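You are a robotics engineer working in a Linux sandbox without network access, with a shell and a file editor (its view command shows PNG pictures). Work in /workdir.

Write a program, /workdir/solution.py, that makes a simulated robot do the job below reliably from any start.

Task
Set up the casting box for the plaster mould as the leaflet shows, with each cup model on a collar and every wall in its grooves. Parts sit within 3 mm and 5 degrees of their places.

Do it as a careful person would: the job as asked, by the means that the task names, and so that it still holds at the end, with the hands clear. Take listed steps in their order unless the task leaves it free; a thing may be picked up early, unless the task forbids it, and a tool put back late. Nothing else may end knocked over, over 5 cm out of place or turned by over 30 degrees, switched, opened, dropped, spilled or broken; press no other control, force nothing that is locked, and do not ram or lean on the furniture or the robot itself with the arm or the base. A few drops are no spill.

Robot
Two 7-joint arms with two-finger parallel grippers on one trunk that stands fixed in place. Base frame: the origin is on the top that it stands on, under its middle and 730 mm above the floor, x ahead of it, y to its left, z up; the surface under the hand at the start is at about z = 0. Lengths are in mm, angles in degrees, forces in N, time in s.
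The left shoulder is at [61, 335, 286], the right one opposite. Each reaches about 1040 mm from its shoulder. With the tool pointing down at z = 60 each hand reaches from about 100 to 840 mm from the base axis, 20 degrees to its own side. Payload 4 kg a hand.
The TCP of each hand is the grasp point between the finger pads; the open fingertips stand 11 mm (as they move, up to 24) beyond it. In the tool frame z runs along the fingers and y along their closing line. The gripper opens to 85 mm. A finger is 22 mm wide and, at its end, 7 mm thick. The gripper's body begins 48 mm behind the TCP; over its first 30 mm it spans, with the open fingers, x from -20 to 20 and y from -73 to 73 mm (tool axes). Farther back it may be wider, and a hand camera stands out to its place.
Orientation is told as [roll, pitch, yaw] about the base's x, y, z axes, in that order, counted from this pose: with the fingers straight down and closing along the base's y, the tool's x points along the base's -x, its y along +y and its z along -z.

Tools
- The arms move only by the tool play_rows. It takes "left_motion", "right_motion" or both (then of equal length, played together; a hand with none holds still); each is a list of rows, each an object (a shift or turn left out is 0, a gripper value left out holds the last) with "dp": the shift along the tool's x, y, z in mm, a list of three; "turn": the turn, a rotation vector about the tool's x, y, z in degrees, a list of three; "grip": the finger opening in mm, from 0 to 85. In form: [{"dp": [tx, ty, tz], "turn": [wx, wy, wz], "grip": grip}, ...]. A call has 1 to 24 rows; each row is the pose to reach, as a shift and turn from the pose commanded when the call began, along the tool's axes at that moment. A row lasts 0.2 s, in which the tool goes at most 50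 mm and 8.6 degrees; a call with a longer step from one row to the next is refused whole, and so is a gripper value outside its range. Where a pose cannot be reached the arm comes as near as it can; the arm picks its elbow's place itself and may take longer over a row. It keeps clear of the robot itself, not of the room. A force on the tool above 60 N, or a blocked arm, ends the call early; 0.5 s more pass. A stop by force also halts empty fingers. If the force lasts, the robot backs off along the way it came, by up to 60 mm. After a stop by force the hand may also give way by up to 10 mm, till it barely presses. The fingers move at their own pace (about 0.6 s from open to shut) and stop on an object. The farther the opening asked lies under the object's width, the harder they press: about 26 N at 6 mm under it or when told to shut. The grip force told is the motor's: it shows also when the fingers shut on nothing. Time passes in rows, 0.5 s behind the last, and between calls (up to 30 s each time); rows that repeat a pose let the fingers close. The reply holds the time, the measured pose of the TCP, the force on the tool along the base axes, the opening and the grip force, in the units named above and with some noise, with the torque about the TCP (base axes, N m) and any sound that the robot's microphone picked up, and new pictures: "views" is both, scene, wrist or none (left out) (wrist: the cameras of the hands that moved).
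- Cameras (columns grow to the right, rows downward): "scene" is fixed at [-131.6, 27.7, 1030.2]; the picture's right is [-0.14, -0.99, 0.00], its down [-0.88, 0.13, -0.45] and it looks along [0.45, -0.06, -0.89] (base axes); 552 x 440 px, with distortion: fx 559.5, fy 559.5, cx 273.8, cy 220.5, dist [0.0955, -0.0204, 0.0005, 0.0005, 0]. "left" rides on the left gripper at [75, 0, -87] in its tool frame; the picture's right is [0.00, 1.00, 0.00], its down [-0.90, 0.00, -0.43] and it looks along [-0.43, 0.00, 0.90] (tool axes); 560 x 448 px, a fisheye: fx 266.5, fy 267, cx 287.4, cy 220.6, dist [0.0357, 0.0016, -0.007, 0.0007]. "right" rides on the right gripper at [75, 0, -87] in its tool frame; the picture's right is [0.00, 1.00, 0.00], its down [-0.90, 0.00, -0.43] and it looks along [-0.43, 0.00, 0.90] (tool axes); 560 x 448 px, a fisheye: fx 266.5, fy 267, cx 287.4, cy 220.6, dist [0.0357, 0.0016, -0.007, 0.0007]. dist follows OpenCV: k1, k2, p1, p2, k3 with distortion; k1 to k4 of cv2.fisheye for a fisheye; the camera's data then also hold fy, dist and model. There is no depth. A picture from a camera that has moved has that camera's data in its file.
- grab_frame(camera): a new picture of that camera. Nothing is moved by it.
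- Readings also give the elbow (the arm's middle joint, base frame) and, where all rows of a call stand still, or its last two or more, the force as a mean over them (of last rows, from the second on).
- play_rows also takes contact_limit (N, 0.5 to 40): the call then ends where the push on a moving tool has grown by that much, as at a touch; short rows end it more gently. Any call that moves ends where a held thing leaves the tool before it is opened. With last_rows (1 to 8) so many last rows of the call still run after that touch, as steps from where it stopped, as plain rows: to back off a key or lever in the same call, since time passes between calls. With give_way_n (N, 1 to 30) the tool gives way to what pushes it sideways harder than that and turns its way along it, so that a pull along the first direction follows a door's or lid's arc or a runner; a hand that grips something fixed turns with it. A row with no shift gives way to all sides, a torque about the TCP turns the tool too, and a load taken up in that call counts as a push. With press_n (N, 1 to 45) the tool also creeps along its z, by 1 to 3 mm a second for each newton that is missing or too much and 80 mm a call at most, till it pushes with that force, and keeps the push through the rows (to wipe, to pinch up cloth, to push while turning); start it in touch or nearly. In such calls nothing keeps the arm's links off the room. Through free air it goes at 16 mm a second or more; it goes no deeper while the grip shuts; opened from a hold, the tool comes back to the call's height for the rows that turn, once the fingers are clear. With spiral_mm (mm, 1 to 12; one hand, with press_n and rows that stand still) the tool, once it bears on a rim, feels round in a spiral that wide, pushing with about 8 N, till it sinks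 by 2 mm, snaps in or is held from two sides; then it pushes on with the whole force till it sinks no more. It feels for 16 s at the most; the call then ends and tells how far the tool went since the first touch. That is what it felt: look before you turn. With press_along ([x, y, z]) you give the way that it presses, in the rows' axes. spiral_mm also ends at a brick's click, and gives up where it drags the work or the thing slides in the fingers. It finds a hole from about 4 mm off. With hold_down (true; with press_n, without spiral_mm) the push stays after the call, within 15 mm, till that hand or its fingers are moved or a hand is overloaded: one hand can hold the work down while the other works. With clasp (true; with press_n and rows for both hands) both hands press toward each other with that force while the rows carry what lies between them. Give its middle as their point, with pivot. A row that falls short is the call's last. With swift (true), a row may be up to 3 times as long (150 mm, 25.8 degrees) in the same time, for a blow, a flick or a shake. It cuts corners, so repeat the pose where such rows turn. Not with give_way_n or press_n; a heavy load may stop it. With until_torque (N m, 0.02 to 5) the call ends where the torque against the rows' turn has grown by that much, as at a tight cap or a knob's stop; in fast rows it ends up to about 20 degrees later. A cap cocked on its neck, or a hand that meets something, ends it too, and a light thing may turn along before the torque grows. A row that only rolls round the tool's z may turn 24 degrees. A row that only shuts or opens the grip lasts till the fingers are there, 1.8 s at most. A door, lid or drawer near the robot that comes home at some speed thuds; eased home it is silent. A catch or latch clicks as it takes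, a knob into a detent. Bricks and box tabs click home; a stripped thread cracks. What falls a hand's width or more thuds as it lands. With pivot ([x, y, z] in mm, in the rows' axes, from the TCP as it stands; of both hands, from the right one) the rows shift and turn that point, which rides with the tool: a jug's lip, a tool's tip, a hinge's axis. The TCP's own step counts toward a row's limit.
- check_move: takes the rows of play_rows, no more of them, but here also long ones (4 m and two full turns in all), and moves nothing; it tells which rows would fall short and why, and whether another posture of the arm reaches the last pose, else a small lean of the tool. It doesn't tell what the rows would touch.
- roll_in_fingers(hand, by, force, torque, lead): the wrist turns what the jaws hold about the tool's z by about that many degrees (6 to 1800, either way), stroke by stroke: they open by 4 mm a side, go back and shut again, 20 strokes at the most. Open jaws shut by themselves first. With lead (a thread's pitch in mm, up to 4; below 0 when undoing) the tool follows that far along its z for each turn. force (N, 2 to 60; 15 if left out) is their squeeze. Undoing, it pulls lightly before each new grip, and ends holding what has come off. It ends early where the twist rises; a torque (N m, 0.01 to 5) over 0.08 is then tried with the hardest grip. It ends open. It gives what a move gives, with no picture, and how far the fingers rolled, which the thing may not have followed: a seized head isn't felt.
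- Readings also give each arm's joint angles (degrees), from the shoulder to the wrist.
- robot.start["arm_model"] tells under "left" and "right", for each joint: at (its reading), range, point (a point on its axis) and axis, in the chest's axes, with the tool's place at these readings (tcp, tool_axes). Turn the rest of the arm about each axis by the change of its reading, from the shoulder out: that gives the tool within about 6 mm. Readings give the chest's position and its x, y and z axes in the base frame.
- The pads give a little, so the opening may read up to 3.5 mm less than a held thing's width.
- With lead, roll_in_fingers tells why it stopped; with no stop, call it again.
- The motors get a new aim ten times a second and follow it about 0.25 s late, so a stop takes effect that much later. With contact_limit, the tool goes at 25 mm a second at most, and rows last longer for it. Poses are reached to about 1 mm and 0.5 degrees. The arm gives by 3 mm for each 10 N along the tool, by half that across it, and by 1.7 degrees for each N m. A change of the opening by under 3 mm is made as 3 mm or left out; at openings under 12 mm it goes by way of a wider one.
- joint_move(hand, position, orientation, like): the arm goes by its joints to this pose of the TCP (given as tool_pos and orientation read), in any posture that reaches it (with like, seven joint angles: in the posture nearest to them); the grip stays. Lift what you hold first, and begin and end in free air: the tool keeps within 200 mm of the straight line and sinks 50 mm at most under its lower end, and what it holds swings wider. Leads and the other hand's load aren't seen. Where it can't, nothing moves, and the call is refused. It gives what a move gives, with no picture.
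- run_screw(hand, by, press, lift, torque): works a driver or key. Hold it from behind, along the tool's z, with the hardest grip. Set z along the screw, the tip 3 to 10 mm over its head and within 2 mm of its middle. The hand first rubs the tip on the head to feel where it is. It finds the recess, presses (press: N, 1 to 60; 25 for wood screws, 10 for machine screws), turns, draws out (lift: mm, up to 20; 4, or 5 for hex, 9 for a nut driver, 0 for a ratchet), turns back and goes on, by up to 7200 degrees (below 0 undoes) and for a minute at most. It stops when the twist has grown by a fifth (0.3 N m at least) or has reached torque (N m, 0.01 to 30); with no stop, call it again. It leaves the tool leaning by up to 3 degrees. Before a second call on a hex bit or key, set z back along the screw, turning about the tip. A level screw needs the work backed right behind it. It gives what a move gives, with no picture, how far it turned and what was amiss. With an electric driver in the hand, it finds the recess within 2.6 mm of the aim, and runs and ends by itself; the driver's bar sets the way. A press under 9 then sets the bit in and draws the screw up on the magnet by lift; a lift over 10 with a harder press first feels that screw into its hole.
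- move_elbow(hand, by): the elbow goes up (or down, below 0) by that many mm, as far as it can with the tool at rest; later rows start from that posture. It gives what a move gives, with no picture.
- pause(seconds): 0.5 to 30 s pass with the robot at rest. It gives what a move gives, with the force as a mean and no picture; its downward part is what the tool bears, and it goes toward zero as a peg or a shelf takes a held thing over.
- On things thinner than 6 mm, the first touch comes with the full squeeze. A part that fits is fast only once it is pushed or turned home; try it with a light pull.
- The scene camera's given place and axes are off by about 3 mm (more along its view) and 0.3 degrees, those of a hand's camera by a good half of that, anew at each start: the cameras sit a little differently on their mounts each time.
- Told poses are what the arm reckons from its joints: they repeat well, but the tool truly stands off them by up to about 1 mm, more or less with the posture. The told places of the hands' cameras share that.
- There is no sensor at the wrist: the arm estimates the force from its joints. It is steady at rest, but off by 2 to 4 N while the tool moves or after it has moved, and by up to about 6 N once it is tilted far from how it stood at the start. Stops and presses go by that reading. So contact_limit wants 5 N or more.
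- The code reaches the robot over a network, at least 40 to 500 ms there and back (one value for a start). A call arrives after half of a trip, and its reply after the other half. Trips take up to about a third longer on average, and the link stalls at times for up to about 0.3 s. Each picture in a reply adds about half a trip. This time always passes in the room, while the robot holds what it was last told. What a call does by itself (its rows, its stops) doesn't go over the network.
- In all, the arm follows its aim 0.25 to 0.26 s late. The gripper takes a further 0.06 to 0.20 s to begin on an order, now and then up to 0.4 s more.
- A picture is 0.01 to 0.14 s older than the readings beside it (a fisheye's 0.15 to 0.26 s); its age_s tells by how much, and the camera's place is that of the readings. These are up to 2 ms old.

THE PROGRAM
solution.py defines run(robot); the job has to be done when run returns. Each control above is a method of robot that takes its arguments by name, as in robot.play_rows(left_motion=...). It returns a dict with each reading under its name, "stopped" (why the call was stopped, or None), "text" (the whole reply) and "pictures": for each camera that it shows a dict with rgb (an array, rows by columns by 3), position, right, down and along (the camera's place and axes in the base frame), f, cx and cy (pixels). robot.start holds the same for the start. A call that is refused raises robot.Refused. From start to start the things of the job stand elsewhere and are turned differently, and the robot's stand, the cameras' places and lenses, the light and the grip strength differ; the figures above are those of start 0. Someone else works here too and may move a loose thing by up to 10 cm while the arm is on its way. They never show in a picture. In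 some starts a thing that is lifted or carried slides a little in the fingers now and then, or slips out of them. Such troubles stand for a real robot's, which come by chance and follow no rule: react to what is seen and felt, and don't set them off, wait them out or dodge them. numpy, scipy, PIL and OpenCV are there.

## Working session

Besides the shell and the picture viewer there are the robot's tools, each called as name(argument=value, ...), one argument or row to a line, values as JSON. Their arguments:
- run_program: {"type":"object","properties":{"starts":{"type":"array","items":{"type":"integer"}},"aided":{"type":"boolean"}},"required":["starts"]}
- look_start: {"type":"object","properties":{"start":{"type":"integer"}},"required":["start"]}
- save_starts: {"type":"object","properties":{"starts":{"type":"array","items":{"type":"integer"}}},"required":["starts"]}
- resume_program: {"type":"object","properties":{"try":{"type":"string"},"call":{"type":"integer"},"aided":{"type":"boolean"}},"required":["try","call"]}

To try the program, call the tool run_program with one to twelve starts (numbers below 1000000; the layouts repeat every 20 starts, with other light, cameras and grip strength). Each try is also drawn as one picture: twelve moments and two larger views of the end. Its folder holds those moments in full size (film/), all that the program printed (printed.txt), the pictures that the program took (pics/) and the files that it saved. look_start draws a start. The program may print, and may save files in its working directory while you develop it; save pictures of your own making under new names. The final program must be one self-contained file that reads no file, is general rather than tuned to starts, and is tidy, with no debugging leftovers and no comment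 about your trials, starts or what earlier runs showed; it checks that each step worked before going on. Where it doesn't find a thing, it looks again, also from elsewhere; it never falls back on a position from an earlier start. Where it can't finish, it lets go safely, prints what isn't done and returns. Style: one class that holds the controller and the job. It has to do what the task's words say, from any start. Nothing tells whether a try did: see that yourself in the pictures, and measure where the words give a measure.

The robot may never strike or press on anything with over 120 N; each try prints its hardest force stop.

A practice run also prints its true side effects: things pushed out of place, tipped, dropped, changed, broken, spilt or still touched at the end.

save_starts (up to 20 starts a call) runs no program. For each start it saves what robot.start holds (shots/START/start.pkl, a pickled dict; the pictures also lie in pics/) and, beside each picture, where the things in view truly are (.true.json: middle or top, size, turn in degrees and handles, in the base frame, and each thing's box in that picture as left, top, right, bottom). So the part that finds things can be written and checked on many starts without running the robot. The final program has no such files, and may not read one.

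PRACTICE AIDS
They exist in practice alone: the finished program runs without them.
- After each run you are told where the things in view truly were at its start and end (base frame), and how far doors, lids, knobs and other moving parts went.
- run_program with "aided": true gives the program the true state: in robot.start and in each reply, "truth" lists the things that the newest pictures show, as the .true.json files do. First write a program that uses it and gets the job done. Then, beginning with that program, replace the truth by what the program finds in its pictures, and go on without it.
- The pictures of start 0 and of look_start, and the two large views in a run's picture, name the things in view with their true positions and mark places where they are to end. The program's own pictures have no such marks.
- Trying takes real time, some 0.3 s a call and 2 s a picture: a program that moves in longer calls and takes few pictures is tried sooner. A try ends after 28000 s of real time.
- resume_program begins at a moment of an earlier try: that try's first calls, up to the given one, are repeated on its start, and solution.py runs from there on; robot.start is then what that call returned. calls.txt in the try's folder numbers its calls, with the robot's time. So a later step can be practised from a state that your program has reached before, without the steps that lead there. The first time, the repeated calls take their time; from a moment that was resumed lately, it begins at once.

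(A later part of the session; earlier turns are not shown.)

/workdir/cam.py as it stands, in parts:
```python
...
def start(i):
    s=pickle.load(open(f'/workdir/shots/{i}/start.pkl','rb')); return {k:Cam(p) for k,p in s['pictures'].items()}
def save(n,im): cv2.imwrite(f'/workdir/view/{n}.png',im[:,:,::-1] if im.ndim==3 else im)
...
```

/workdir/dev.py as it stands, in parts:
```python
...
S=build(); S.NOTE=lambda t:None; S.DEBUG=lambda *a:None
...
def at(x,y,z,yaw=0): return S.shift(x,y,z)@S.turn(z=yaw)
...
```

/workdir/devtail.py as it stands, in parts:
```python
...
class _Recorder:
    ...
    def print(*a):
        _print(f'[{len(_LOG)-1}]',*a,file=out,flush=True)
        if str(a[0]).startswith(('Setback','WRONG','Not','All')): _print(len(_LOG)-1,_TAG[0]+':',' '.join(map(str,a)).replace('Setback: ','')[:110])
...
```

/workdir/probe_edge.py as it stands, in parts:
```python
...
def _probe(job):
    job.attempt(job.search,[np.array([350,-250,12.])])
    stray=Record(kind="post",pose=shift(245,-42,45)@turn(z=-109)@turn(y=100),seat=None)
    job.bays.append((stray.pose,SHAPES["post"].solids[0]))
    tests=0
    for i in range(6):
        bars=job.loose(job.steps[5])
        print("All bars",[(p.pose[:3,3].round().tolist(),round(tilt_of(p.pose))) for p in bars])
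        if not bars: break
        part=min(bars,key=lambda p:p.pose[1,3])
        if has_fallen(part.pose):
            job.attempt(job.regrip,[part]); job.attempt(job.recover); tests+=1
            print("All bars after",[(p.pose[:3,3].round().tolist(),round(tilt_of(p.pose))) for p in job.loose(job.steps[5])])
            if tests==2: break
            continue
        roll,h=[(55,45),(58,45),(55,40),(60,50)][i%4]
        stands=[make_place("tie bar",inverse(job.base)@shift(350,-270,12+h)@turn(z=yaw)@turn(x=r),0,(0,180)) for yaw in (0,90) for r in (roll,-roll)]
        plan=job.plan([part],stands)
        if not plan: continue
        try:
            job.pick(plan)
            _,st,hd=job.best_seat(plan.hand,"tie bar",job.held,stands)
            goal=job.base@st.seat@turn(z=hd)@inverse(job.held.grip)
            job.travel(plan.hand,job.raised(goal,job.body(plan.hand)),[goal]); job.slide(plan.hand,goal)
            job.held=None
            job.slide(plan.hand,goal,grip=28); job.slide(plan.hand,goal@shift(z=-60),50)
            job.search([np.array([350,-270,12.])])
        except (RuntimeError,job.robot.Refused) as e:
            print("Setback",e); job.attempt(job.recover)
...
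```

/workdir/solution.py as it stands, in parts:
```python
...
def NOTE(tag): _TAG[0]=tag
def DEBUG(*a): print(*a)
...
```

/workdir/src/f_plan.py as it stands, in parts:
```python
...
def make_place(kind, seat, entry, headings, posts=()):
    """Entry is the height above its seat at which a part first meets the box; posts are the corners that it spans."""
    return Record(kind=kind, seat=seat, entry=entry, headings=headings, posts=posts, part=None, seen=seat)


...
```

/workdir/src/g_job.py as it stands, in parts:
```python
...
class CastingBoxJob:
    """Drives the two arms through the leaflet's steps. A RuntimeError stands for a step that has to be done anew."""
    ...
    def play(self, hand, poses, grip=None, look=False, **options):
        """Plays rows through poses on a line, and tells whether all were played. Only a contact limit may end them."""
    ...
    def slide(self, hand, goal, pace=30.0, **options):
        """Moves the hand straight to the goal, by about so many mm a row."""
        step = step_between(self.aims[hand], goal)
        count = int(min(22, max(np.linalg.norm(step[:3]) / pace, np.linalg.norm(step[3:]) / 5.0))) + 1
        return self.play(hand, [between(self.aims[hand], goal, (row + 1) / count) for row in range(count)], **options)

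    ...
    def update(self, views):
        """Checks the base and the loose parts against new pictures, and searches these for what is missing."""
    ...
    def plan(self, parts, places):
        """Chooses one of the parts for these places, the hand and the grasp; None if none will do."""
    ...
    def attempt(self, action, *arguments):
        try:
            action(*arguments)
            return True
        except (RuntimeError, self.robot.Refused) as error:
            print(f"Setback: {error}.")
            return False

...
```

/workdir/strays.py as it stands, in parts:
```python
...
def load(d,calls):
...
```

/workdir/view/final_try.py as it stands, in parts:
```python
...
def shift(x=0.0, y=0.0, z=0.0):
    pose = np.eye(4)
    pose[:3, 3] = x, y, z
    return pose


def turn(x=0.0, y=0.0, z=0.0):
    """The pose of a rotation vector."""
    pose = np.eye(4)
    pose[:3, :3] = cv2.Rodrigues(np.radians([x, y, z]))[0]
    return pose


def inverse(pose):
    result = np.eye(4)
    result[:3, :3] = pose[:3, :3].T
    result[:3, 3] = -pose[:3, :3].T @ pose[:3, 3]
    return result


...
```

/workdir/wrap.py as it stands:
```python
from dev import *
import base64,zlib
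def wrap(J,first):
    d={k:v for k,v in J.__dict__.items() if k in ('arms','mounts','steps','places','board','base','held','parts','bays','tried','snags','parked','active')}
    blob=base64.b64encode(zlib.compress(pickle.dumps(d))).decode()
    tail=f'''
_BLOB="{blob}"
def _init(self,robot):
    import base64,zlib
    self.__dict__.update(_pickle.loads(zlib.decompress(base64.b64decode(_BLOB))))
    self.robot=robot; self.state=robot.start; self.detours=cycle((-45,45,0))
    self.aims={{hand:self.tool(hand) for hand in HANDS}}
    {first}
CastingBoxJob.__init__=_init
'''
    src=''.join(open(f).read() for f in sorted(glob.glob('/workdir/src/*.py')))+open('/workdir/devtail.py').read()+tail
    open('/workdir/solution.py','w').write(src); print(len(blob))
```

```bash
cd /workdir && python - <<'E'
s=open('probe_edge.py').read()
s=s.replace("job.attempt(job.search,[np.array([350,-250,12.])])","job.parts+=[Record(kind='tie bar',pose=shift(418,174,12)@turn(z=98),seat=None)]; job.attempt(job.search,[np.array([360,-150,12.])])")
s=s.replace("[(55,45),(58,45),(55,40),(60,50)][i%4]","[(74,52),(74,52),(70,46),(74,58)][i%4]")
s=s.replace("job.slide(plan.hand,goal,grip=28); job.slide(plan.hand,goal@shift(z=-60),50)",
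 "job.slide(plan.hand,goal,grip=(60,30)[i%2]); job.play(plan.hand,[shift(z=5)@goal@shift(z=-70)],swift=True); job.slide(plan.hand,job.aims[plan.hand],grip=85,look=True)")
s=s.replace("        if not plan: continue","        if not plan: print('no plan',roll,h); continue")
s=s.replace("for i in range(6):","for i in range(9):")
open('probe_edge.py','w').write(s)
E
python probe_edge.py && cat > t81.py <<'E'
from dev import *
import types,time
st=pickle.load(open('shots/355/start.pkl','rb'))
J=S.CastingBoxJob(types.SimpleNamespace(start=st,Refused=Exception)); J.__dict__.update(pickle.load(open('state355.pkl','rb')))
J.parts=[p for p in J.parts if p.seat is not None]
bar=S.Record(kind='tie bar',pose=at(367,-91,12,100),seat=None); J.parts.append(bar)
for roll,h in [(74,52),(70,46),(74,58)]:
    stands=[S.make_place("tie bar",S.inverse(J.base)@S.shift(350,-270,12+h)@S.turn(z=yaw)@S.turn(x=r),0,(0,180)) for yaw in (0,90) for r in (roll,-roll)]
    p=J.plan([bar],stands); print(roll,h,p and (round(p.cost),p.hand,p.way.style))
E
python t81.py
```

```text
4288
74 52 (33, 'right', (16, 0, 15, 0))
70 46 (30, 'right', (16, 0, 15, 0))
74 58 (30, 'right', (16, 0, 15, 0))
```

resume_program(
  try="060_start355",
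  call=434,
)

```text
start 355: the program ran to its end; ended at 2045 s after 211 calls; force stops 0; side effects: none; picture: runs/063_start355/film.png
truly, at the start (base frame, mm): casting base middle [220.0, 72.0, 36.0], turned -109.0 degrees; model collar middle [222.0, -122.0, 19.0], turned -5.0 degrees; cup model middle [144.0, -326.0, 33.0], turned -115.0 degrees; model collar middle [210.0, -220.0, 19.0], turned -90.0 degrees; cup model middle [393.0, -322.0, 32.0], turned -100.0 degrees; corner post middle [300.0, -130.0, 68.0], turned -98.0 degrees; corner post middle [300.0, -215.0, 68.0], turned -93.0 degrees; corner post middle [385.0, -130.0, 68.0], turned 2.0 degrees; corner post middle [385.0, -215.0, 68.0], turned 7.0 degrees; long wall middle [385.0, 355.0, 66.0], turned -90.0 degrees; long wall middle [325.0, 355.0, 66.0], turned -90.0 degrees; short wall middle [265.0, 355.0, 66.0], turned -90.0 degrees; short wall middle [205.0, 355.0, 66.0], turned -90.0 degrees; tie bar middle [415.0, 175.0, 19.0], turned -92.0 degrees; tie bar middle [415.0, -5.0, 19.0], turned -88.0 degrees; blue t-shirt middle [278.0, -526.0, 32.0], its own corners (two of the hem, then the upper outer ends) [[199.0, -530.0, 1.0], [271.0, -522.0, 1.0], [327.0, -624.0, 1.0], [223.0, -449.0, 1.0]], the middle of its top edge [362.0, -548.0, 5.0], 20% lying open
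truly, at the end (base frame, mm): casting base middle [220.0, 72.0, 36.0], turned -109.0 degrees; model collar middle [234.0, 111.0, 39.0], turned 35.0 degrees; cup model middle [234.0, 111.0, 72.0], turned -149.0 degrees; model collar middle [206.0, 34.0, 39.0], turned -109.0 degrees; cup model middle [207.0, 33.0, 66.0], turned -119.0 degrees; corner post middle [308.0, 145.0, 77.0], turned 161.0 degrees; corner post middle [229.0, -97.0, 36.0], turned -109.0 degrees; corner post middle [131.0, -1.0, 77.0], turned -19.0 degrees; corner post middle [195.0, 184.0, 77.0], turned -109.0 degrees; long wall middle [276.0, 53.0, 74.0], turned 71.0 degrees; long wall middle [163.0, 92.0, 74.0], turned -110.0 degrees; short wall middle [252.0, 165.0, 74.0], turned 161.0 degrees; short wall middle [187.0, -20.0, 74.0], turned 161.0 degrees; tie bar middle [418.0, 174.0, 19.0], turned -82.0 degrees; tie bar middle [347.0, -330.0, 24.0], turned 1.0 degrees; wall holder middle [294.0, 355.0, 28.0], turned -90.0 degrees
4 search: All bars [([418.0, 173.0, 12.0], 0), ([366.0, -92.0, 12.0], 0)]
28 search: All bars [([418.0, 173.0, 12.0], 0), ([351.0, -276.0, 12.0], 0)]
50 search: All bars [([418.0, 173.0, 12.0], 0), ([349.0, -269.0, 12.0], 0)]
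74 search: All bars [([418.0, 173.0, 12.0], 0), ([352.0, -262.0, 12.0], 0)]
96 search: All bars [([418.0, 173.0, 12.0], 0), ([348.0, -260.0, 23.0], 90)]
107 grip tie bar: the tie bar has to be gripped anew.
127 search: All bars after [([418.0, 173.0, 12.0], 0), ([281.0, -160.0, 12.0], 0)]
127 search: All bars [([418.0, 173.0, 12.0], 0), ([281.0, -160.0, 12.0], 0)]
149 search: All bars [([418.0, 173.0, 12.0], 0), ([350.0, -244.0, 12.0], 0)]
171 search: All bars [([418.0, 173.0, 12.0], 0), ([350.0, -264.0, 12.0], 0)]
197 search: All bars [([418.0, 173.0, 12.0], 0), ([350.0, -283.0, 23.0], 90)]
206 grip tie bar: the tie bar has slipped out of the fingers.
211 search: All bars after [([418.0, 173.0, 12.0], 0), ([346.0, -323.0, 24.0], 91)]
real 763 cpu 299 calls 212 pics 58
```

```bash
cd /workdir && awk -F'[][]' '$2>=197' runs/063_start355/log.txt | cut -c1-170 | head -24; awk -F'[][]' '$2>=96 && $2<=108' runs/063_start355/log.txt | cut -c1-170 | head -14; python - <<'E'
import pickle
L=pickle.load(open('runs/063_start355/log.pkl','rb'))
for i in list(range(100,112))+list(range(200,208)):
    e=L[i]
    r=[x for x in e if isinstance(x,dict) and 'right_tool_pos' in x] if isinstance(e,(list,tuple)) else [v for v in e.values() if isinstance(v,dict) and 'right_tool_pos' in v]
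    if r: r=r[0]; print(i,r['time'],r['right_tool_pos'],r['right_orientation'],r['right_grip_width'],r['right_gripper_force'],r['stopped'])
E
```

```text
[197] base [ 0.04  0.32 -0.04 -0.05  0.03 -0.1 ] 0.51 93
[197] stray tie bar [(array([ 350., -289.,   23.]), 90, np.float64(0.75), 446), (array([ 350., -289.,   23.]), 90, np.float64(0.75), 446)]
[197] found tie bar [ 350.21 -282.58   23.49] 90 0.75
[197] All bars [([418.0, 173.0, 12.0], 0), ([350.0, -283.0, 23.0], 90)]
[201] part [-0.66 -1.55  0.2  -1.73 -0.09  2.21] 0.89 224
[201] part [-0.26 -1.04  0.01  0.24  0.02  2.71] 0.88 455
[203] part [ 0.24  1.73  0.42 -2.92 -0.01  2.07] 0.9 219
[203] part [-0.24 -0.38 -0.44  2.83  0.04  2.28] 0.87 588
[204] grip [ 0.49  1.31  0.    0.    0.   -0.07] 13.3
[206] Setback: the tie bar has slipped out of the fingers.
[211] base [-1.05 -0.51  0.09 -0.    0.03  0.03] 0.52 74
[211] stray tie bar [(array([ 346., -330.,   24.]), 91, np.float64(0.73), 446), (array([ 346., -330.,   24.]), 91, np.float64(0.73), 446)]
[211] found tie bar [ 346.43 -323.3    23.87] 91 0.73
[211] All bars after [([418.0, 173.0, 12.0], 0), ([346.0, -323.0, 24.0], 91)]
[96] base [-0.44  0.44 -0.08 -0.18  0.08 -0.16] 0.5 92
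[96] stray tie bar [(array([ 348., -266.,   23.]), 90, np.float64(0.74), 446), (array([ 348., -266.,   23.]), 90, np.float64(0.74), 446)]
[96] found tie bar [ 347.91 -259.62   23.21] 90 0.74
[96] All bars [([418.0, 173.0, 12.0], 0), ([348.0, -260.0, 23.0], 90)]
[100] part [-1.21 -0.66 -0.21  0.22 -0.06  1.99] 0.8 216
[100] part [-0.56 -2.02  0.13 -0.86 -0.04  1.69] 0.84 427
[102] part [ 2.94  1.58 -0.36  2.36  0.04  3.  ] 0.89 105
[102] part [-0.95 -0.69  0.21 -1.37 -0.03  3.3 ] 0.81 471
[104] grip [-0.42  0.39  0.   -0.   -0.    0.17] 13.3
[107] held [0.12 0.05 1.29 0.01 0.14 0.03] 0.89 0.9
[107] Setback: the tie bar has to be gripped anew.
```

```bash
cd /workdir && python - <<'E'
import pickle
L=pickle.load(open('runs/063_start355/log.pkl','rb'))
print(type(L),len(L),type(L[0]), (list(L[0].keys()) if isinstance(L[0],dict) else [type(x) for x in L[0]]))
E
tail -12 runs/063_start355/calls.txt; ls runs/063_start355/pics | tail -14; sed -n 1,40p devtail.py | cut -c1-200
```

```text
<class 'list'> 212 <class 'dict'> ['stopped', 'text', 'time', 'left_tool_pos', 'left_orientation', 'left_wrist_force', 'left_mean force', 'left_ft_torque', 'left_grip_width', 'left_gripper_force', 'left_joint angles', 'left_elbow', 'right_tool_pos', 'right_orientation', 'right_wrist_force', 'right_mean force', 'right_ft_torque', 'right_grip_width', 'right_gripper_force', 'right_joint angles', 'right_elbow', "right joints allow a turn about the tool's z of", 'chest position', 'chest axes', 'pictures', 'arm_model', 'tag', 'call']
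634 2012.7 s play_rows
635 2014.5 s play_rows
636 2016.2 s play_rows
637 2019.7 s play_rows
638 2021.4 s play_rows
639 2023.0 s play_rows
640 2024.7 s play_rows
641 2026.4 s play_rows
642 2031.8 s joint_move
643 2033.1 s play_rows
644 2043.3 s joint_move
645 2044.5 s play_rows
690_right.json
690_right.png
692_right.json
692_right.png
695_right.json
695_right.png
696_right.json
696_right.png
698_right.json
698_right.png
704_right.json
704_right.png
706_right.json
706_right.png


import pickle as _pickle, time as _time, traceback as _tb
_LOG=[]; _TAG=['']
def NOTE(tag): _TAG[0]=tag
def DEBUG(*a): print(*a)
class _Recorder:
    def __init__(s,robot):
        s._r=robot; s.start=robot.start; s.Refused=robot.Refused; _LOG.append(dict(robot.start,tag='start',call=('start',{})))
    def __getattr__(s,name):
        def call(**kw):
            try: r=getattr(s._r,name)(**kw)
            except s.Refused as e:
                _LOG.append(dict(pictures={},refused=str(e),tag=_TAG[0],call=(name,kw))); raise
            _LOG.append(dict(r,tag=_TAG[0],call=(name,kw))); return r
        return call
_run=run
def run(robot):
    np.set_printoptions(precision=2,suppress=True,linewidth=200)
    t,c=_time.time(),_time.process_time()
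    global print
    out=open('log.txt','w'); import builtins; _print=builtins.print
    def print(*a):
        _print(f'[{len(_LOG)-1}]',*a,file=out,flush=True)
        if str(a[0]).startswith(('Setback','WRONG','Not','All')): _print(len(_LOG)-1,_TAG[0]+':',' '.join(map(str,a)).replace('Setback: ','')[:110])
    try: _run(_Recorder(robot))
    except Exception as e: _tb.print_exc(file=out); _print('FAILED',len(_LOG)-1,_TAG[0],repr(e)[:200])
    finally:
        out.close(); _pickle.dump(_LOG,open('log.pkl','wb'))
        _print('real',round(_time.time()-t),'cpu',round(_time.process_time()-c),'calls',len(_LOG),'pics',sum(len(l.get('pictures',{})) for l in _LOG))
```

```bash
cd /workdir && python - <<'E'
import pickle, numpy as np
from PIL import Image
L=pickle.load(open('runs/063_start355/log.pkl','rb'))
for i in list(range(102,113))+list(range(202,208)):
    r=L[i]
    if 'right_tool_pos' in r: print(i,r['call'][0],r['right_tool_pos'],r['right_orientation'],r['right_grip_width'],r['right_gripper_force'],r['right_wrist_force'],r['stopped'])
ims=[L[i]['pictures']['right']['rgb'] for i in (102,107,203,211) if L[i].get('pictures')]
Image.fromarray(np.vstack([np.hstack(ims[:2]),np.hstack(ims[2:4])])).save('view/e.png')
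E
```

```text
102 play_rows [375.7, -265.4, 46.1] [1.1, 0.1, 179.3] 28.4 0.1 [0.8, 1.1, 2.2] None
103 play_rows [378.6, -265.8, 46.3] [0.0, -0.3, 179.3] 28.8 0.1 [0.2, 1.4, 1.0] None
104 play_rows [378.5, -265.8, 47.3] [0.0, -0.3, 179.3] 13.3 28.9 [0.2, 1.1, 2.2] None
105 play_rows [378.2, -266.3, 72.2] [0.0, -0.2, 179.3] 13.3 28.8 [1.1, 1.4, -1.5] None
106 play_rows [377.7, -265.9, 189.0] [0.0, -0.3, 179.3] 13.3 28.4 [1.0, 0.7, -0.4] None
107 play_rows [377.8, -266.0, 188.6] [0.0, -0.3, 179.3] 13.0 29.0 [1.0, 0.6, -0.3] None
108 joint_move [329.7, -245.7, 186.4] [-4.6, -13.6, -161.3] 13.0 28.3 [1.6, 1.3, 0.9] None
109 joint_move [284.9, -222.7, 199.7] [-17.6, -21.9, -138.7] 13.0 29.5 [2.5, 1.6, 0.9] None
110 joint_move [246.0, -195.5, 224.5] [-35.9, -21.0, -115.2] 13.0 28.9 [2.2, -0.1, -0.4] None
111 joint_move [215.6, -166.1, 259.8] [-52.0, -11.1, -96.4] 13.0 29.0 [0.8, -0.9, -0.5] None
112 joint_move [295.2, -129.4, 180.7] [-45.3, -0.4, -89.8] 13.0 28.8 [-0.6, 1.1, 1.6] None
202 play_rows [349.3, -286.8, 101.0] [1.4, -0.1, 179.8] 29.2 0.1 [2.1, -0.2, 2.9] None
203 play_rows [348.8, -288.7, 46.5] [1.4, -0.1, 179.8] 29.2 0.1 [1.7, 1.4, 1.1] None
204 play_rows [349.0, -288.7, 46.7] [1.4, -0.1, 179.8] 13.3 29.0 [1.8, 1.5, 1.1] None
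205 play_rows [349.2, -288.8, 71.8] [1.4, -0.1, 179.8] 13.3 28.8 [1.5, 0.4, 0.1] None
206 play_rows [349.7, -289.3, 186.8] [1.4, 0.1, 179.8] 0.0 21.3 [0.2, 0.7, 2.9] stopped in row 4 (right hand): the held thing left the tool; the commanded pose is now the measured one
207 play_rows [349.8, -289.3, 186.9] [1.4, -0.1, 179.8] 85.3 0.0 [0.0, 0.9, 2.3] None
```

View /workdir/view/e.png

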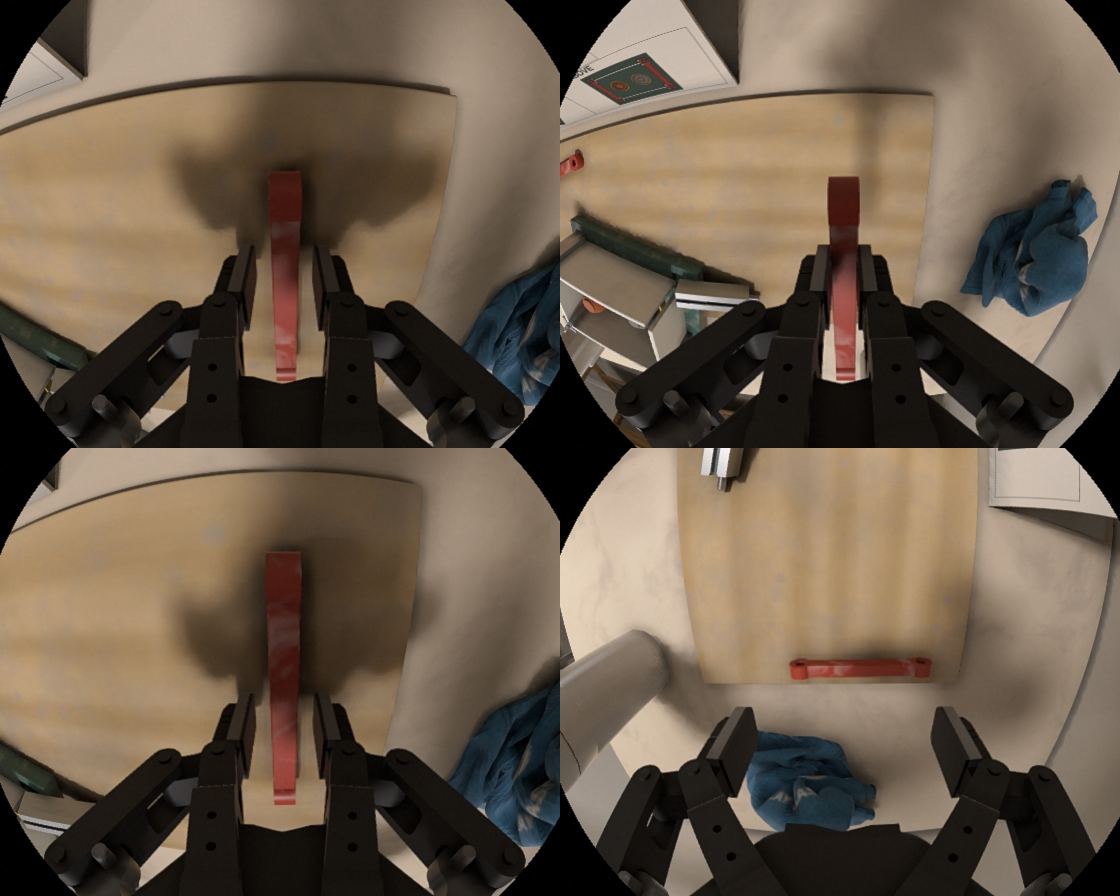

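```bash
cd /workdir && python final.py && awk 'length>120' solution.py | wc -l && grep -c "_BLOB\|DEBUG\|NOTE" solution.py; cp solution.py final_candidate_6.py && rm -rf src_bak_063 && cp -r src src_bak_063 && diff final_candidate_5.py final_candidate_6.py | grep -c '^[<>]'
```

```text
used once: ['class', '__init__']
1770 lines
0
0
85
```

run_program(
  starts=[363,364,365,367,368,369,370,371],
)

```text
start 363: the program ran to its end; ended at 827 s after 375 calls; force stops 0; side effects: none; picture: runs/064_start363/film.png
truly, at the start (base frame, mm): casting base middle [211.0, -79.0, 36.0], turned 58.0 degrees; model collar middle [383.0, -474.0, 19.0], turned 157.0 degrees; cup model middle [138.0, -440.0, 32.0], turned -85.0 degrees; model collar middle [233.0, -382.0, 19.0], turned 93.0 degrees; cup model middle [301.0, -463.0, 32.0], turned -90.0 degrees; corner post middle [300.0, -288.0, 68.0], turned -98.0 degrees; corner post middle [300.0, -373.0, 68.0], turned -93.0 degrees; corner post middle [385.0, -288.0, 68.0], turned 2.0 degrees; corner post middle [385.0, -373.0, 68.0], turned 7.0 degrees; long wall middle [384.0, 197.0, 66.0], turned -90.0 degrees; long wall middle [324.0, 197.0, 66.0], turned -90.0 degrees; short wall middle [264.0, 197.0, 66.0], turned -90.0 degrees; short wall middle [204.0, 197.0, 66.0], turned -90.0 degrees; tie bar middle [414.0, 18.0, 19.0], turned -92.0 degrees; tie bar middle [415.0, -162.0, 19.0], turned -88.0 degrees; wall holder middle [294.0, 197.0, 28.0], turned -90.0 degrees
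truly, at the end (base frame, mm): casting base middle [211.0, -79.0, 36.0], turned 58.0 degrees; model collar middle [233.0, -44.0, 39.0], turned -83.0 degrees; cup model middle [189.0, -114.0, 72.0], turned 18.0 degrees; model collar middle [189.0, -113.0, 39.0], turned -119.0 degrees; cup model middle [233.0, -45.0, 66.0], turned 88.0 degrees; corner post middle [313.0, -28.0, 77.0], turned 148.0 degrees; corner post middle [211.0, 36.0, 77.0], turned -122.0 degrees; corner post middle [210.0, -194.0, 77.0], turned 58.0 degrees; corner post middle [108.0, -130.0, 77.0], turned -32.0 degrees; long wall middle [160.0, -48.0, 74.0], turned -122.0 degrees; long wall middle [262.0, -111.0, 74.0], turned -122.0 degrees; short wall middle [263.0, 4.0, 74.0], turned -32.0 degrees; short wall middle [159.0, -162.0, 74.0], turned -31.0 degrees; tie bar middle [263.0, 5.0, 124.0], turned -32.0 degrees; tie bar middle [159.0, -163.0, 124.0], turned -32.0 degrees; blue t-shirt middle [278.0, -676.0, 32.0], its own corners (two of the hem, then the upper outer ends) [[199.0, -680.0, 1.0], [271.0, -672.0, 1.0], [328.0, -774.0, 1.0], [224.0, -599.0, 1.0]], the middle of its top edge [362.0, -698.0, 5.0], 20% lying open
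All parts are in their places.

start 364: the program ran to its end; ended at 856 s after 362 calls; force stops 0; side effects: none; picture: runs/064_start364/film.png
truly, at the start (base frame, mm): casting base middle [276.0, 19.0, 36.0], turned -34.0 degrees; model collar middle [254.0, -166.0, 19.0], turned -90.0 degrees; cup model middle [258.0, -280.0, 38.0], turned 113.0 degrees; model collar middle [167.0, -377.0, 7.0], turned 166.0 degrees; cup model middle [392.0, -325.0, 32.0], turned -37.0 degrees; corner post middle [344.0, -166.0, 68.0], turned -98.0 degrees; corner post middle [344.0, -251.0, 68.0], turned -93.0 degrees; corner post middle [429.0, -166.0, 68.0], turned 2.0 degrees; corner post middle [429.0, -251.0, 68.0], turned 7.0 degrees; long wall middle [428.0, 320.0, 66.0], turned -90.0 degrees; long wall middle [368.0, 319.0, 66.0], turned -90.0 degrees; short wall middle [308.0, 319.0, 66.0], turned -90.0 degrees; short wall middle [248.0, 319.0, 66.0], turned -90.0 degrees; tie bar middle [458.0, 140.0, 19.0], turned -92.0 degrees; tie bar middle [485.0, -142.0, 19.0], turned -97.0 degrees; wall holder middle [338.0, 319.0, 28.0], turned -90.0 degrees
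truly, at the end (base frame, mm): casting base middle [276.0, 19.0, 36.0], turned -34.0 degrees; model collar middle [311.0, -3.0, 39.0], turned -64.0 degrees; cup model middle [243.0, 43.0, 72.0], turned -162.0 degrees; model collar middle [243.0, 43.0, 39.0], turned -94.0 degrees; cup model middle [311.0, -3.0, 66.0], turned 153.0 degrees; corner post middle [391.0, 14.0, 77.0], turned 146.0 degrees; corner post middle [324.0, -85.0, 77.0], turned 56.0 degrees; corner post middle [162.0, 25.0, 77.0], turned -34.0 degrees; corner post middle [230.0, 124.0, 77.0], turned -124.0 degrees; long wall middle [311.0, 69.0, 74.0], turned -35.0 degrees; long wall middle [243.0, -30.0, 74.0], turned -34.0 degrees; short wall middle [357.0, -36.0, 74.0], turned -124.0 degrees; short wall middle [196.0, 74.0, 74.0], turned -124.0 degrees; tie bar middle [358.0, -36.0, 124.0], turned 56.0 degrees; tie bar middle [194.0, 75.0, 124.0], turned -124.0 degrees; blue t-shirt middle [328.0, -576.0, 32.0], its own corners (two of the hem, then the upper outer ends) [[249.0, -580.0, 1.0], [321.0, -572.0, 1.0], [378.0, -674.0, 1.0], [274.0, -499.0, 1.0]], the middle of its top edge [412.0, -598.0, 5.0], 20% lying open
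All parts are in their places.

start 365: the program ran to its end; ended at 918 s after 381 calls; force stops 0; side effects: none; picture: runs/064_start365/film.png
truly, at the start (base frame, mm): casting base middle [304.0, 57.0, 36.0], turned 103.0 degrees; model collar middle [286.0, -170.0, 19.0], turned 176.0 degrees; cup model middle [177.0, -349.0, 26.0], turned 144.0 degrees; model collar middle [276.0, -263.0, 19.0], turned -58.0 degrees; cup model middle [395.0, -367.0, 32.0], turned -56.0 degrees; corner post middle [350.0, -180.0, 68.0], turned -98.0 degrees; corner post middle [350.0, -265.0, 68.0], turned -93.0 degrees; corner post middle [435.0, -180.0, 68.0], turned 2.0 degrees; corner post middle [435.0, -265.0, 68.0], turned 7.0 degrees; long wall middle [435.0, 305.0, 66.0], turned -90.0 degrees; long wall middle [375.0, 305.0, 66.0], turned -90.0 degrees; short wall middle [315.0, 305.0, 66.0], turned -90.0 degrees; short wall middle [255.0, 305.0, 66.0], turned -90.0 degrees; tie bar middle [486.0, 110.0, 19.0], turned -79.0 degrees; tie bar middle [465.0, -55.0, 19.0], turned -88.0 degrees; wall holder middle [345.0, 305.0, 28.0], turned -90.0 degrees
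truly, at the end (base frame, mm): casting base middle [304.0, 57.0, 36.0], turned 103.0 degrees; model collar middle [295.0, 97.0, 39.0], turned -85.0 degrees; cup model middle [313.0, 17.0, 72.0], turned -114.0 degrees; model collar middle [313.0, 17.0, 39.0], turned 30.0 degrees; cup model middle [295.0, 97.0, 66.0], turned 50.0 degrees; corner post middle [384.0, -25.0, 77.0], turned 103.0 degrees; corner post middle [341.0, 166.0, 77.0], turned -167.0 degrees; corner post middle [224.0, 139.0, 77.0], turned -77.0 degrees; corner post middle [267.0, -51.0, 77.0], turned 13.0 degrees; long wall middle [246.0, 44.0, 74.0], turned -77.0 degrees; long wall middle [363.0, 70.0, 74.0], turned -77.0 degrees; short wall middle [283.0, 152.0, 74.0], turned 12.0 degrees; tie bar middle [326.0, -40.0, 124.0], turned 13.0 degrees; tie bar middle [282.0, 154.0, 124.0], turned -167.0 degrees; blue t-shirt middle [328.0, -576.0, 32.0], its own corners (two of the hem, then the upper outer ends) [[249.0, -580.0, 1.0], [321.0, -572.0, 1.0], [378.0, -674.0, 1.0], [274.0, -499.0, 1.0]], the middle of its top edge [412.0, -598.0, 5.0], 20% lying open; wall holder middle [344.0, 305.0, 28.0], turned -90.0 degrees
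Setback: the short wall has slipped out of the fingers.
All parts are in their places.

start 367: the program ran to its end; ended at 789 s after 361 calls; force stops 0; side effects: none; picture: runs/064_start367/film.png
truly, at the start (base frame, mm): casting base middle [258.0, -50.0, 35.0], turned -1.0 degrees; model collar middle [260.0, -230.0, 19.0], turned -90.0 degrees; cup model middle [258.0, -431.0, 38.0], turned -170.0 degrees; model collar middle [222.0, -327.0, 19.0], turned -16.0 degrees; cup model middle [435.0, -389.0, 32.0], turned 105.0 degrees; corner post middle [350.0, -230.0, 68.0], turned -98.0 degrees; corner post middle [350.0, -315.0, 68.0], turned -93.0 degrees; corner post middle [435.0, -230.0, 68.0], turned 2.0 degrees; corner post middle [435.0, -315.0, 68.0], turned 7.0 degrees; long wall middle [435.0, 255.0, 66.0], turned -90.0 degrees; long wall middle [375.0, 255.0, 66.0], turned -90.0 degrees; short wall middle [315.0, 255.0, 66.0], turned -90.0 degrees; short wall middle [255.0, 255.0, 66.0], turned -90.0 degrees; tie bar middle [393.0, 124.0, 19.0], turned -173.0 degrees; tie bar middle [488.0, -257.0, 19.0], turned 80.0 degrees; mould board middle [360.0, -35.0, 6.0], turned -90.0 degrees
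truly, at the end (base frame, mm): casting base middle [258.0, -50.0, 35.0], turned -1.0 degrees; model collar middle [299.0, -51.0, 38.0], turned -75.0 degrees; cup model middle [216.0, -50.0, 70.0], turned -81.0 degrees; model collar middle [217.0, -49.0, 37.0], turned 59.0 degrees; cup model middle [298.0, -51.0, 65.0], turned 180.0 degrees; corner post middle [356.0, 8.0, 76.0], turned 179.0 degrees; corner post middle [354.0, -111.0, 76.0], turned 89.0 degrees; corner post middle [158.0, -109.0, 74.0], turned -1.0 degrees; corner post middle [160.0, 11.0, 74.0], turned -90.0 degrees; long wall middle [258.0, 10.0, 73.0], turned 179.0 degrees; long wall middle [256.0, -110.0, 73.0], turned 179.0 degrees; short wall middle [355.0, -52.0, 74.0], turned -91.0 degrees; short wall middle [160.0, -48.0, 72.0], turned -91.0 degrees; tie bar middle [157.0, -49.0, 121.0], turned 89.0 degrees; tie bar middle [356.0, -51.0, 124.0], turned 89.0 degrees; blue t-shirt middle [328.0, -626.0, 32.0], its own corners (two of the hem, then the upper outer ends) [[249.0, -630.0, 1.0], [321.0, -622.0, 1.0], [377.0, -724.0, 1.0], [273.0, -549.0, 1.0]], the middle of its top edge [412.0, -648.0, 5.0], 20% lying open
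All parts are in their places.

start 368: the program ran to its end; ended at 824 s after 360 calls; force stops 0; side effects: none; picture: runs/064_start368/film.png
truly, at the start (base frame, mm): casting base middle [256.0, 27.0, 35.0], turned 21.0 degrees; model collar middle [279.0, -182.0, 19.0], turned -11.0 degrees; cup model middle [179.0, -273.0, 26.0], turned -67.0 degrees; model collar middle [263.0, -389.0, 19.0], turned 19.0 degrees; cup model middle [423.0, -360.0, 32.0], turned 70.0 degrees; corner post middle [350.0, -180.0, 68.0], turned -98.0 degrees; corner post middle [350.0, -265.0, 68.0], turned -93.0 degrees; corner post middle [435.0, -180.0, 68.0], turned 2.0 degrees; corner post middle [435.0, -265.0, 68.0], turned 7.0 degrees; long wall middle [435.0, 305.0, 66.0], turned -90.0 degrees; long wall middle [375.0, 305.0, 66.0], turned -90.0 degrees; short wall middle [315.0, 305.0, 66.0], turned -90.0 degrees; short wall middle [255.0, 305.0, 66.0], turned -90.0 degrees; tie bar middle [455.0, 113.0, 19.0], turned -82.0 degrees; tie bar middle [465.0, -55.0, 19.0], turned -88.0 degrees; mould board middle [360.0, 15.0, 6.0], turned -90.0 degrees
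truly, at the end (base frame, mm): casting base middle [255.0, 27.0, 35.0], turned 21.0 degrees; model collar middle [217.0, 12.0, 37.0], turned 101.0 degrees; cup model middle [216.0, 12.0, 70.0], turned -32.0 degrees; model collar middle [293.0, 42.0, 38.0], turned 86.0 degrees; cup model middle [293.0, 42.0, 65.0], turned 151.0 degrees; corner post middle [325.0, 119.0, 77.0], turned -159.0 degrees; corner post middle [367.0, 7.0, 77.0], turned 111.0 degrees; corner post middle [141.0, 47.0, 73.0], turned -68.0 degrees; corner post middle [185.0, -64.0, 74.0], turned 21.0 degrees; long wall middle [234.0, 84.0, 73.0], turned -159.0 degrees; long wall middle [277.0, -29.0, 73.0], turned -159.0 degrees; short wall middle [346.0, 62.0, 75.0], turned -69.0 degrees; short wall middle [164.0, -9.0, 71.0], turned -68.0 degrees; tie bar middle [347.0, 63.0, 124.0], turned 111.0 degrees; tie bar middle [161.0, -9.0, 121.0], turned -69.0 degrees; blue t-shirt middle [328.0, -576.0, 32.0], its own corners (two of the hem, then the upper outer ends) [[249.0, -580.0, 1.0], [321.0, -572.0, 1.0], [378.0, -674.0, 1.0], [274.0, -499.0, 1.0]], the middle of its top edge [412.0, -598.0, 5.0], 20% lying open
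All parts are in their places.

start 369: the program ran to its end; ended at 954 s after 368 calls; force stops 0; side effects: none; picture: runs/064_start369/film.png
truly, at the start (base frame, mm): casting base middle [253.0, 37.0, 36.0], turned 116.0 degrees; model collar middle [260.0, -180.0, 19.0], turned -90.0 degrees; cup model middle [170.0, -386.0, 26.0], turned -120.0 degrees; model collar middle [216.0, -257.0, 19.0], turned 19.0 degrees; cup model middle [325.0, -377.0, 32.0], turned -166.0 degrees; corner post middle [350.0, -180.0, 68.0], turned -98.0 degrees; corner post middle [350.0, -265.0, 68.0], turned -93.0 degrees; corner post middle [435.0, -180.0, 68.0], turned 2.0 degrees; corner post middle [435.0, -265.0, 68.0], turned 7.0 degrees; long wall middle [435.0, 305.0, 66.0], turned -90.0 degrees; long wall middle [375.0, 305.0, 66.0], turned -90.0 degrees; short wall middle [315.0, 305.0, 66.0], turned -90.0 degrees; short wall middle [255.0, 305.0, 66.0], turned -90.0 degrees; tie bar middle [465.0, 125.0, 19.0], turned -92.0 degrees; tie bar middle [465.0, -55.0, 19.0], turned -88.0 degrees; wall holder middle [345.0, 305.0, 28.0], turned -90.0 degrees
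truly, at the end (base frame, mm): casting base middle [253.0, 37.0, 36.0], turned 116.0 degrees; model collar middle [271.0, 0.0, 39.0], turned -64.0 degrees; cup model middle [271.0, 0.0, 72.0], turned -4.0 degrees; model collar middle [235.0, 74.0, 39.0], turned 30.0 degrees; cup model middle [235.0, 74.0, 66.0], turned -36.0 degrees; corner post middle [265.0, 151.0, 77.0], turned -154.0 degrees; corner post middle [349.0, -26.0, 77.0], turned 116.0 degrees; corner post middle [157.0, 99.0, 77.0], turned -65.0 degrees; corner post middle [241.0, -77.0, 77.0], turned 26.0 degrees; long wall middle [199.0, 11.0, 74.0], turned -64.0 degrees; long wall middle [307.0, 62.0, 74.0], turned -65.0 degrees; short wall middle [295.0, -52.0, 74.0], turned 25.0 degrees; short wall middle [211.0, 125.0, 74.0], turned 25.0 degrees; tie bar middle [296.0, -52.0, 124.0], turned 25.0 degrees; tie bar middle [210.0, 126.0, 124.0], turned -155.0 degrees; blue t-shirt middle [328.0, -576.0, 32.0], its own corners (two of the hem, then the upper outer ends) [[249.0, -580.0, 1.0], [321.0, -572.0, 1.0], [378.0, -674.0, 1.0], [274.0, -499.0, 1.0]], the middle of its top edge [412.0, -598.0, 5.0], 20% lying open
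All parts are in their places.

start 370: the program ran to its end; ended at 1034 s after 410 calls; force stops 0; side effects: none; picture: runs/064_start370/film.png
truly, at the start (base frame, mm): casting base middle [255.0, 20.0, 35.0], turned 28.0 degrees; model collar middle [441.0, -356.0, 19.0], turned 7.0 degrees; cup model middle [170.0, -360.0, 26.0], turned 123.0 degrees; model collar middle [226.0, -251.0, 19.0], turned -32.0 degrees; cup model middle [332.0, -374.0, 32.0], turned -4.0 degrees; corner post middle [350.0, -180.0, 68.0], turned -98.0 degrees; corner post middle [350.0, -265.0, 68.0], turned -93.0 degrees; corner post middle [435.0, -180.0, 68.0], turned 2.0 degrees; corner post middle [435.0, -265.0, 68.0], turned 7.0 degrees; long wall middle [435.0, 305.0, 66.0], turned -90.0 degrees; long wall middle [375.0, 305.0, 66.0], turned -90.0 degrees; short wall middle [315.0, 305.0, 66.0], turned -90.0 degrees; short wall middle [255.0, 305.0, 66.0], turned -90.0 degrees; tie bar middle [465.0, 125.0, 19.0], turned -92.0 degrees; tie bar middle [465.0, -55.0, 19.0], turned -88.0 degrees; wall holder middle [345.0, 305.0, 28.0], turned -90.0 degrees
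truly, at the end (base frame, mm): casting base middle [254.0, 20.0, 35.0], turned 28.0 degrees; model collar middle [291.0, 39.0, 39.0], turned 110.0 degrees; cup model middle [218.0, 1.0, 70.0], turned -157.0 degrees; model collar middle [218.0, 2.0, 37.0], turned -50.0 degrees; cup model middle [290.0, 39.0, 66.0], turned -142.0 degrees; corner post middle [312.0, 119.0, 77.0], turned -152.0 degrees; corner post middle [368.0, 12.0, 78.0], turned 118.0 degrees; corner post middle [139.0, 28.0, 73.0], turned -62.0 degrees; corner post middle [195.0, -78.0, 74.0], turned 28.0 degrees; long wall middle [226.0, 73.0, 73.0], turned -153.0 degrees; long wall middle [281.0, -33.0, 74.0], turned -152.0 degrees; short wall middle [340.0, 66.0, 75.0], turned -62.0 degrees; short wall middle [167.0, -25.0, 71.0], turned -62.0 degrees; tie bar middle [165.0, -26.0, 121.0], turned -63.0 degrees; tie bar middle [341.0, 66.0, 124.0], turned 117.0 degrees; blue t-shirt middle [328.0, -576.0, 32.0], its own corners (two of the hem, then the upper outer ends) [[249.0, -580.0, 1.0], [321.0, -572.0, 1.0], [378.0, -674.0, 1.0], [274.0, -499.0, 1.0]], the middle of its top edge [412.0, -598.0, 5.0], 20% lying open
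Setback: the collar has slipped out of the fingers.
Setback: the collar has slipped out of the fingers.
Setback: the red cup has slipped out of the fingers.
All parts are in their places.

start 371: the program ran to its end; ended at 862 s after 373 calls; force stops 0; side effects: none; picture: runs/064_start371/film.png
truly, at the start (base frame, mm): casting base middle [341.0, 12.0, 36.0], turned -90.0 degrees; model collar middle [245.0, -178.0, 19.0], turned 149.0 degrees; cup model middle [281.0, -294.0, 38.0], turned -164.0 degrees; model collar middle [183.0, -277.0, 13.0], turned 120.0 degrees; cup model middle [376.0, -356.0, 32.0], turned -19.0 degrees; corner post middle [350.0, -180.0, 68.0], turned -98.0 degrees; corner post middle [350.0, -265.0, 68.0], turned -93.0 degrees; corner post middle [435.0, -180.0, 68.0], turned 2.0 degrees; corner post middle [435.0, -265.0, 68.0], turned 7.0 degrees; long wall middle [435.0, 305.0, 66.0], turned -90.0 degrees; long wall middle [375.0, 305.0, 66.0], turned -90.0 degrees; short wall middle [315.0, 305.0, 66.0], turned -90.0 degrees; short wall middle [255.0, 305.0, 66.0], turned -90.0 degrees; tie bar middle [465.0, 125.0, 19.0], turned -92.0 degrees; tie bar middle [465.0, -55.0, 19.0], turned -88.0 degrees; wall holder middle [345.0, 305.0, 28.0], turned -90.0 degrees
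truly, at the end (base frame, mm): casting base middle [341.0, 12.0, 36.0], turned -90.0 degrees; model collar middle [341.0, -29.0, 39.0], turned 165.0 degrees; cup model middle [341.0, 53.0, 72.0], turned 1.0 degrees; model collar middle [341.0, 53.0, 39.0], turned -179.0 degrees; cup model middle [340.0, -29.0, 66.0], turned -140.0 degrees; corner post middle [401.0, -86.0, 77.0], turned 90.0 degrees; corner post middle [401.0, 110.0, 77.0], turned -180.0 degrees; corner post middle [281.0, 110.0, 77.0], turned -90.0 degrees; corner post middle [281.0, -86.0, 77.0], turned 0.0 degrees; long wall middle [401.0, 13.0, 74.0], turned 90.0 degrees; long wall middle [281.0, 11.0, 74.0], turned -90.0 degrees; short wall middle [340.0, -85.0, 74.0], turned -180.0 degrees; short wall middle [341.0, 110.0, 74.0], turned 0.0 degrees; tie bar middle [341.0, 112.0, 124.0], turned -180.0 degrees; tie bar middle [341.0, -88.0, 124.0], turned 180.0 degrees; blue t-shirt middle [328.0, -576.0, 32.0], its own corners (two of the hem, then the upper outer ends) [[249.0, -580.0, 1.0], [321.0, -572.0, 1.0], [378.0, -674.0, 1.0], [274.0, -499.0, 1.0]], the middle of its top edge [412.0, -598.0, 5.0], 20% lying open
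All parts are in their places.
```

```bash
cd /workdir && cat measure.py | cut -c1-220 | head -30; cat lastpics.py | cut -c1-200; python lastpics.py 064 365 370
```

```text
import numpy as np, sys
# base; collars and cups; posts; long walls; short walls; bars  as (x, y, z, turn)
E = {
322: ((320,65,36,-90), [(320,106,39),(320,106,72),(320,25,39),(320,24,66)], [(380,-33,77,90),(380,163,77,180),(260,163,77,-90),(260,-33,77,0)], [(261,65,74,-90),(380,65,74,90)], [(320,-33,74,-180),(320,163,74,-180)], [(3
323: ((211,-79,36,58), [(233,-44,39),(189,-114,72),(189,-114,39),(233,-44,66)], [(313,-28,77,148),(211,36,77,-122),(210,-194,77,58),(108,-130,77,-32)], [(160,-47,74,-122),(262,-111,74,-122)], [(262,4,74,-32),(159,-161,74
324: ((276,19,36,-34), [(311,-4,39),(243,43,72),(243,43,39),(311,-3,66)], [(391,14,77,146),(324,-85,77,56),(162,25,77,-34),(230,124,77,-124)], [(311,69,74,-35),(243,-30,74,-34)], [(357,-36,74,-124),(196,75,74,-124)], [(3
325: ((304,57,36,103), [(295,97,39),(313,17,72),(313,17,39),(295,97,66)], [(384,-26,77,103),(341,165,77,-167),(224,140,77,-78),(267,-51,77,13)], [(245,44,74,-78),(362,70,74,-77)], [(283,152,74,12),(325,-39,74,12)], [(325
326: ((217,59,36,-79), [(209,100,39),(209,99,72),(226,19,39),(226,19,66)], [(295,-25,77,101),(257,167,77,-168),(139,143,77,-78),(178,-49,77,11)], [(159,47,74,-78),(276,71,74,-79)], [(236,-37,74,-168),(198,155,74,-169)], 
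327: ((258,-50,35,-1), [(299,-50,38),(216,-49,70),(217,-49,37),(298,-50,65)], [(354,-111,76,89),(356,9,76,179),(158,-108,74,-1),(160,12,74,-91)], [(256,-110,73,179),(258,10,73,179)], [(355,-51,74,-90),(159,-49,72,-91)], 
328: ((255,27,35,21), [(294,42,38),(216,12,70),(217,13,37),(294,42,65)], [(324,119,77,-159),(367,7,77,111),(142,48,73,-69),(185,-64,74,21)], [(233,83,73,-159),(276,-29,73,-159)], [(346,63,75,-69)], [(162,-9,121,-69),(346
329: ((253,37,36,115), [(271,0,39),(270,0,72),(236,74,39),(236,74,66)], [(349,-26,77,115),(265,151,77,-155),(241,-77,77,26),(157,99,77,-65)], [(199,11,74,-64),(307,62,74,-65)], [(294,-51,74,25),(211,125,74,26)], [(295,-5
330: ((254,20,35,28), [(291,39,39),(218,1,70),(218,1,37),(290,39,66)], [(312,119,77,-152),(368,13,78,118),(139,28,73,-62),(195,-78,74,28)], [(225,73,73,-153),(282,-32,74,-152)], [(340,65,75,-62),(167,-25,71,-62)], [(164,
331: ((341,12,36,-90), [(341,-28,39),(341,53,72),(341,54,39),(341,-28,66)], [(401,110,77,-180),(401,-86,77,90),(281,110,77,-90),(281,-86,77,0)], [(401,13,74,90),(281,13,74,-90)], [(341,-86,74,-180),(341,110,74,0)], [(341
}
for s,(b,*groups) in E.items():
    a=np.radians(b[3]); R=np.array([[np.cos(a),np.sin(a)],[-np.sin(a),np.cos(a)]])
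    P=np.array([p[:3] for p in groups[1]],float)
    k=np.linalg.lstsq(np.c_[P[:,:2]-b[:2],np.ones(4)],P[:,2],rcond=None)[0]   # slope of the base
    worst=ang=0
    for g,(nx,ny),zs in zip(groups,((41,0),(97.4,59.5),(0,59.5),(97.4,0),(99.4,0)),((39,66,72),(77,),(74,),(74,),(124,))):
        for p in g:
            d=np.array(p[:2],float)-b[:2]; h=p[2]-b[2]-d@k[:2]
            l=np.abs(R@(d+k[:2]*h))
            worst=max(worst,np.linalg.norm([l[0]-nx,l[1]-ny,min(abs(h-(z-36)) for z in zs)]))
            if len(p)>3: ang=max(ang,abs((p[3]-b[3]+45)%90-45))
    print(s,'worst %.1f mm, %d deg'%(worst,ang))
import sys, glob
from PIL import Image, ImageDraw
run, starts = sys.argv[1], sys.argv[2:]
rows = []
for s in starts:
    f = sorted(glob.glob(f'runs/{run}_start{s}/pics/*.png'))[-3:]
    rows.append([(s, x) for x in f])
W, H = 448, 358
im = Image.new('RGB', (W*3, H*len(rows)))
for r, row in enumerate(rows):
    for c, (s, x) in enumerate(row):
        p = Image.open(x).convert('RGB').resize((W, H))
        ImageDraw.Draw(p).text((4, 4), f'{s} {x.split("/")[-1]}', fill=(255, 255, 0))
        im.paste(p, (c*W, r*H))
im.save('view/last.png')
```

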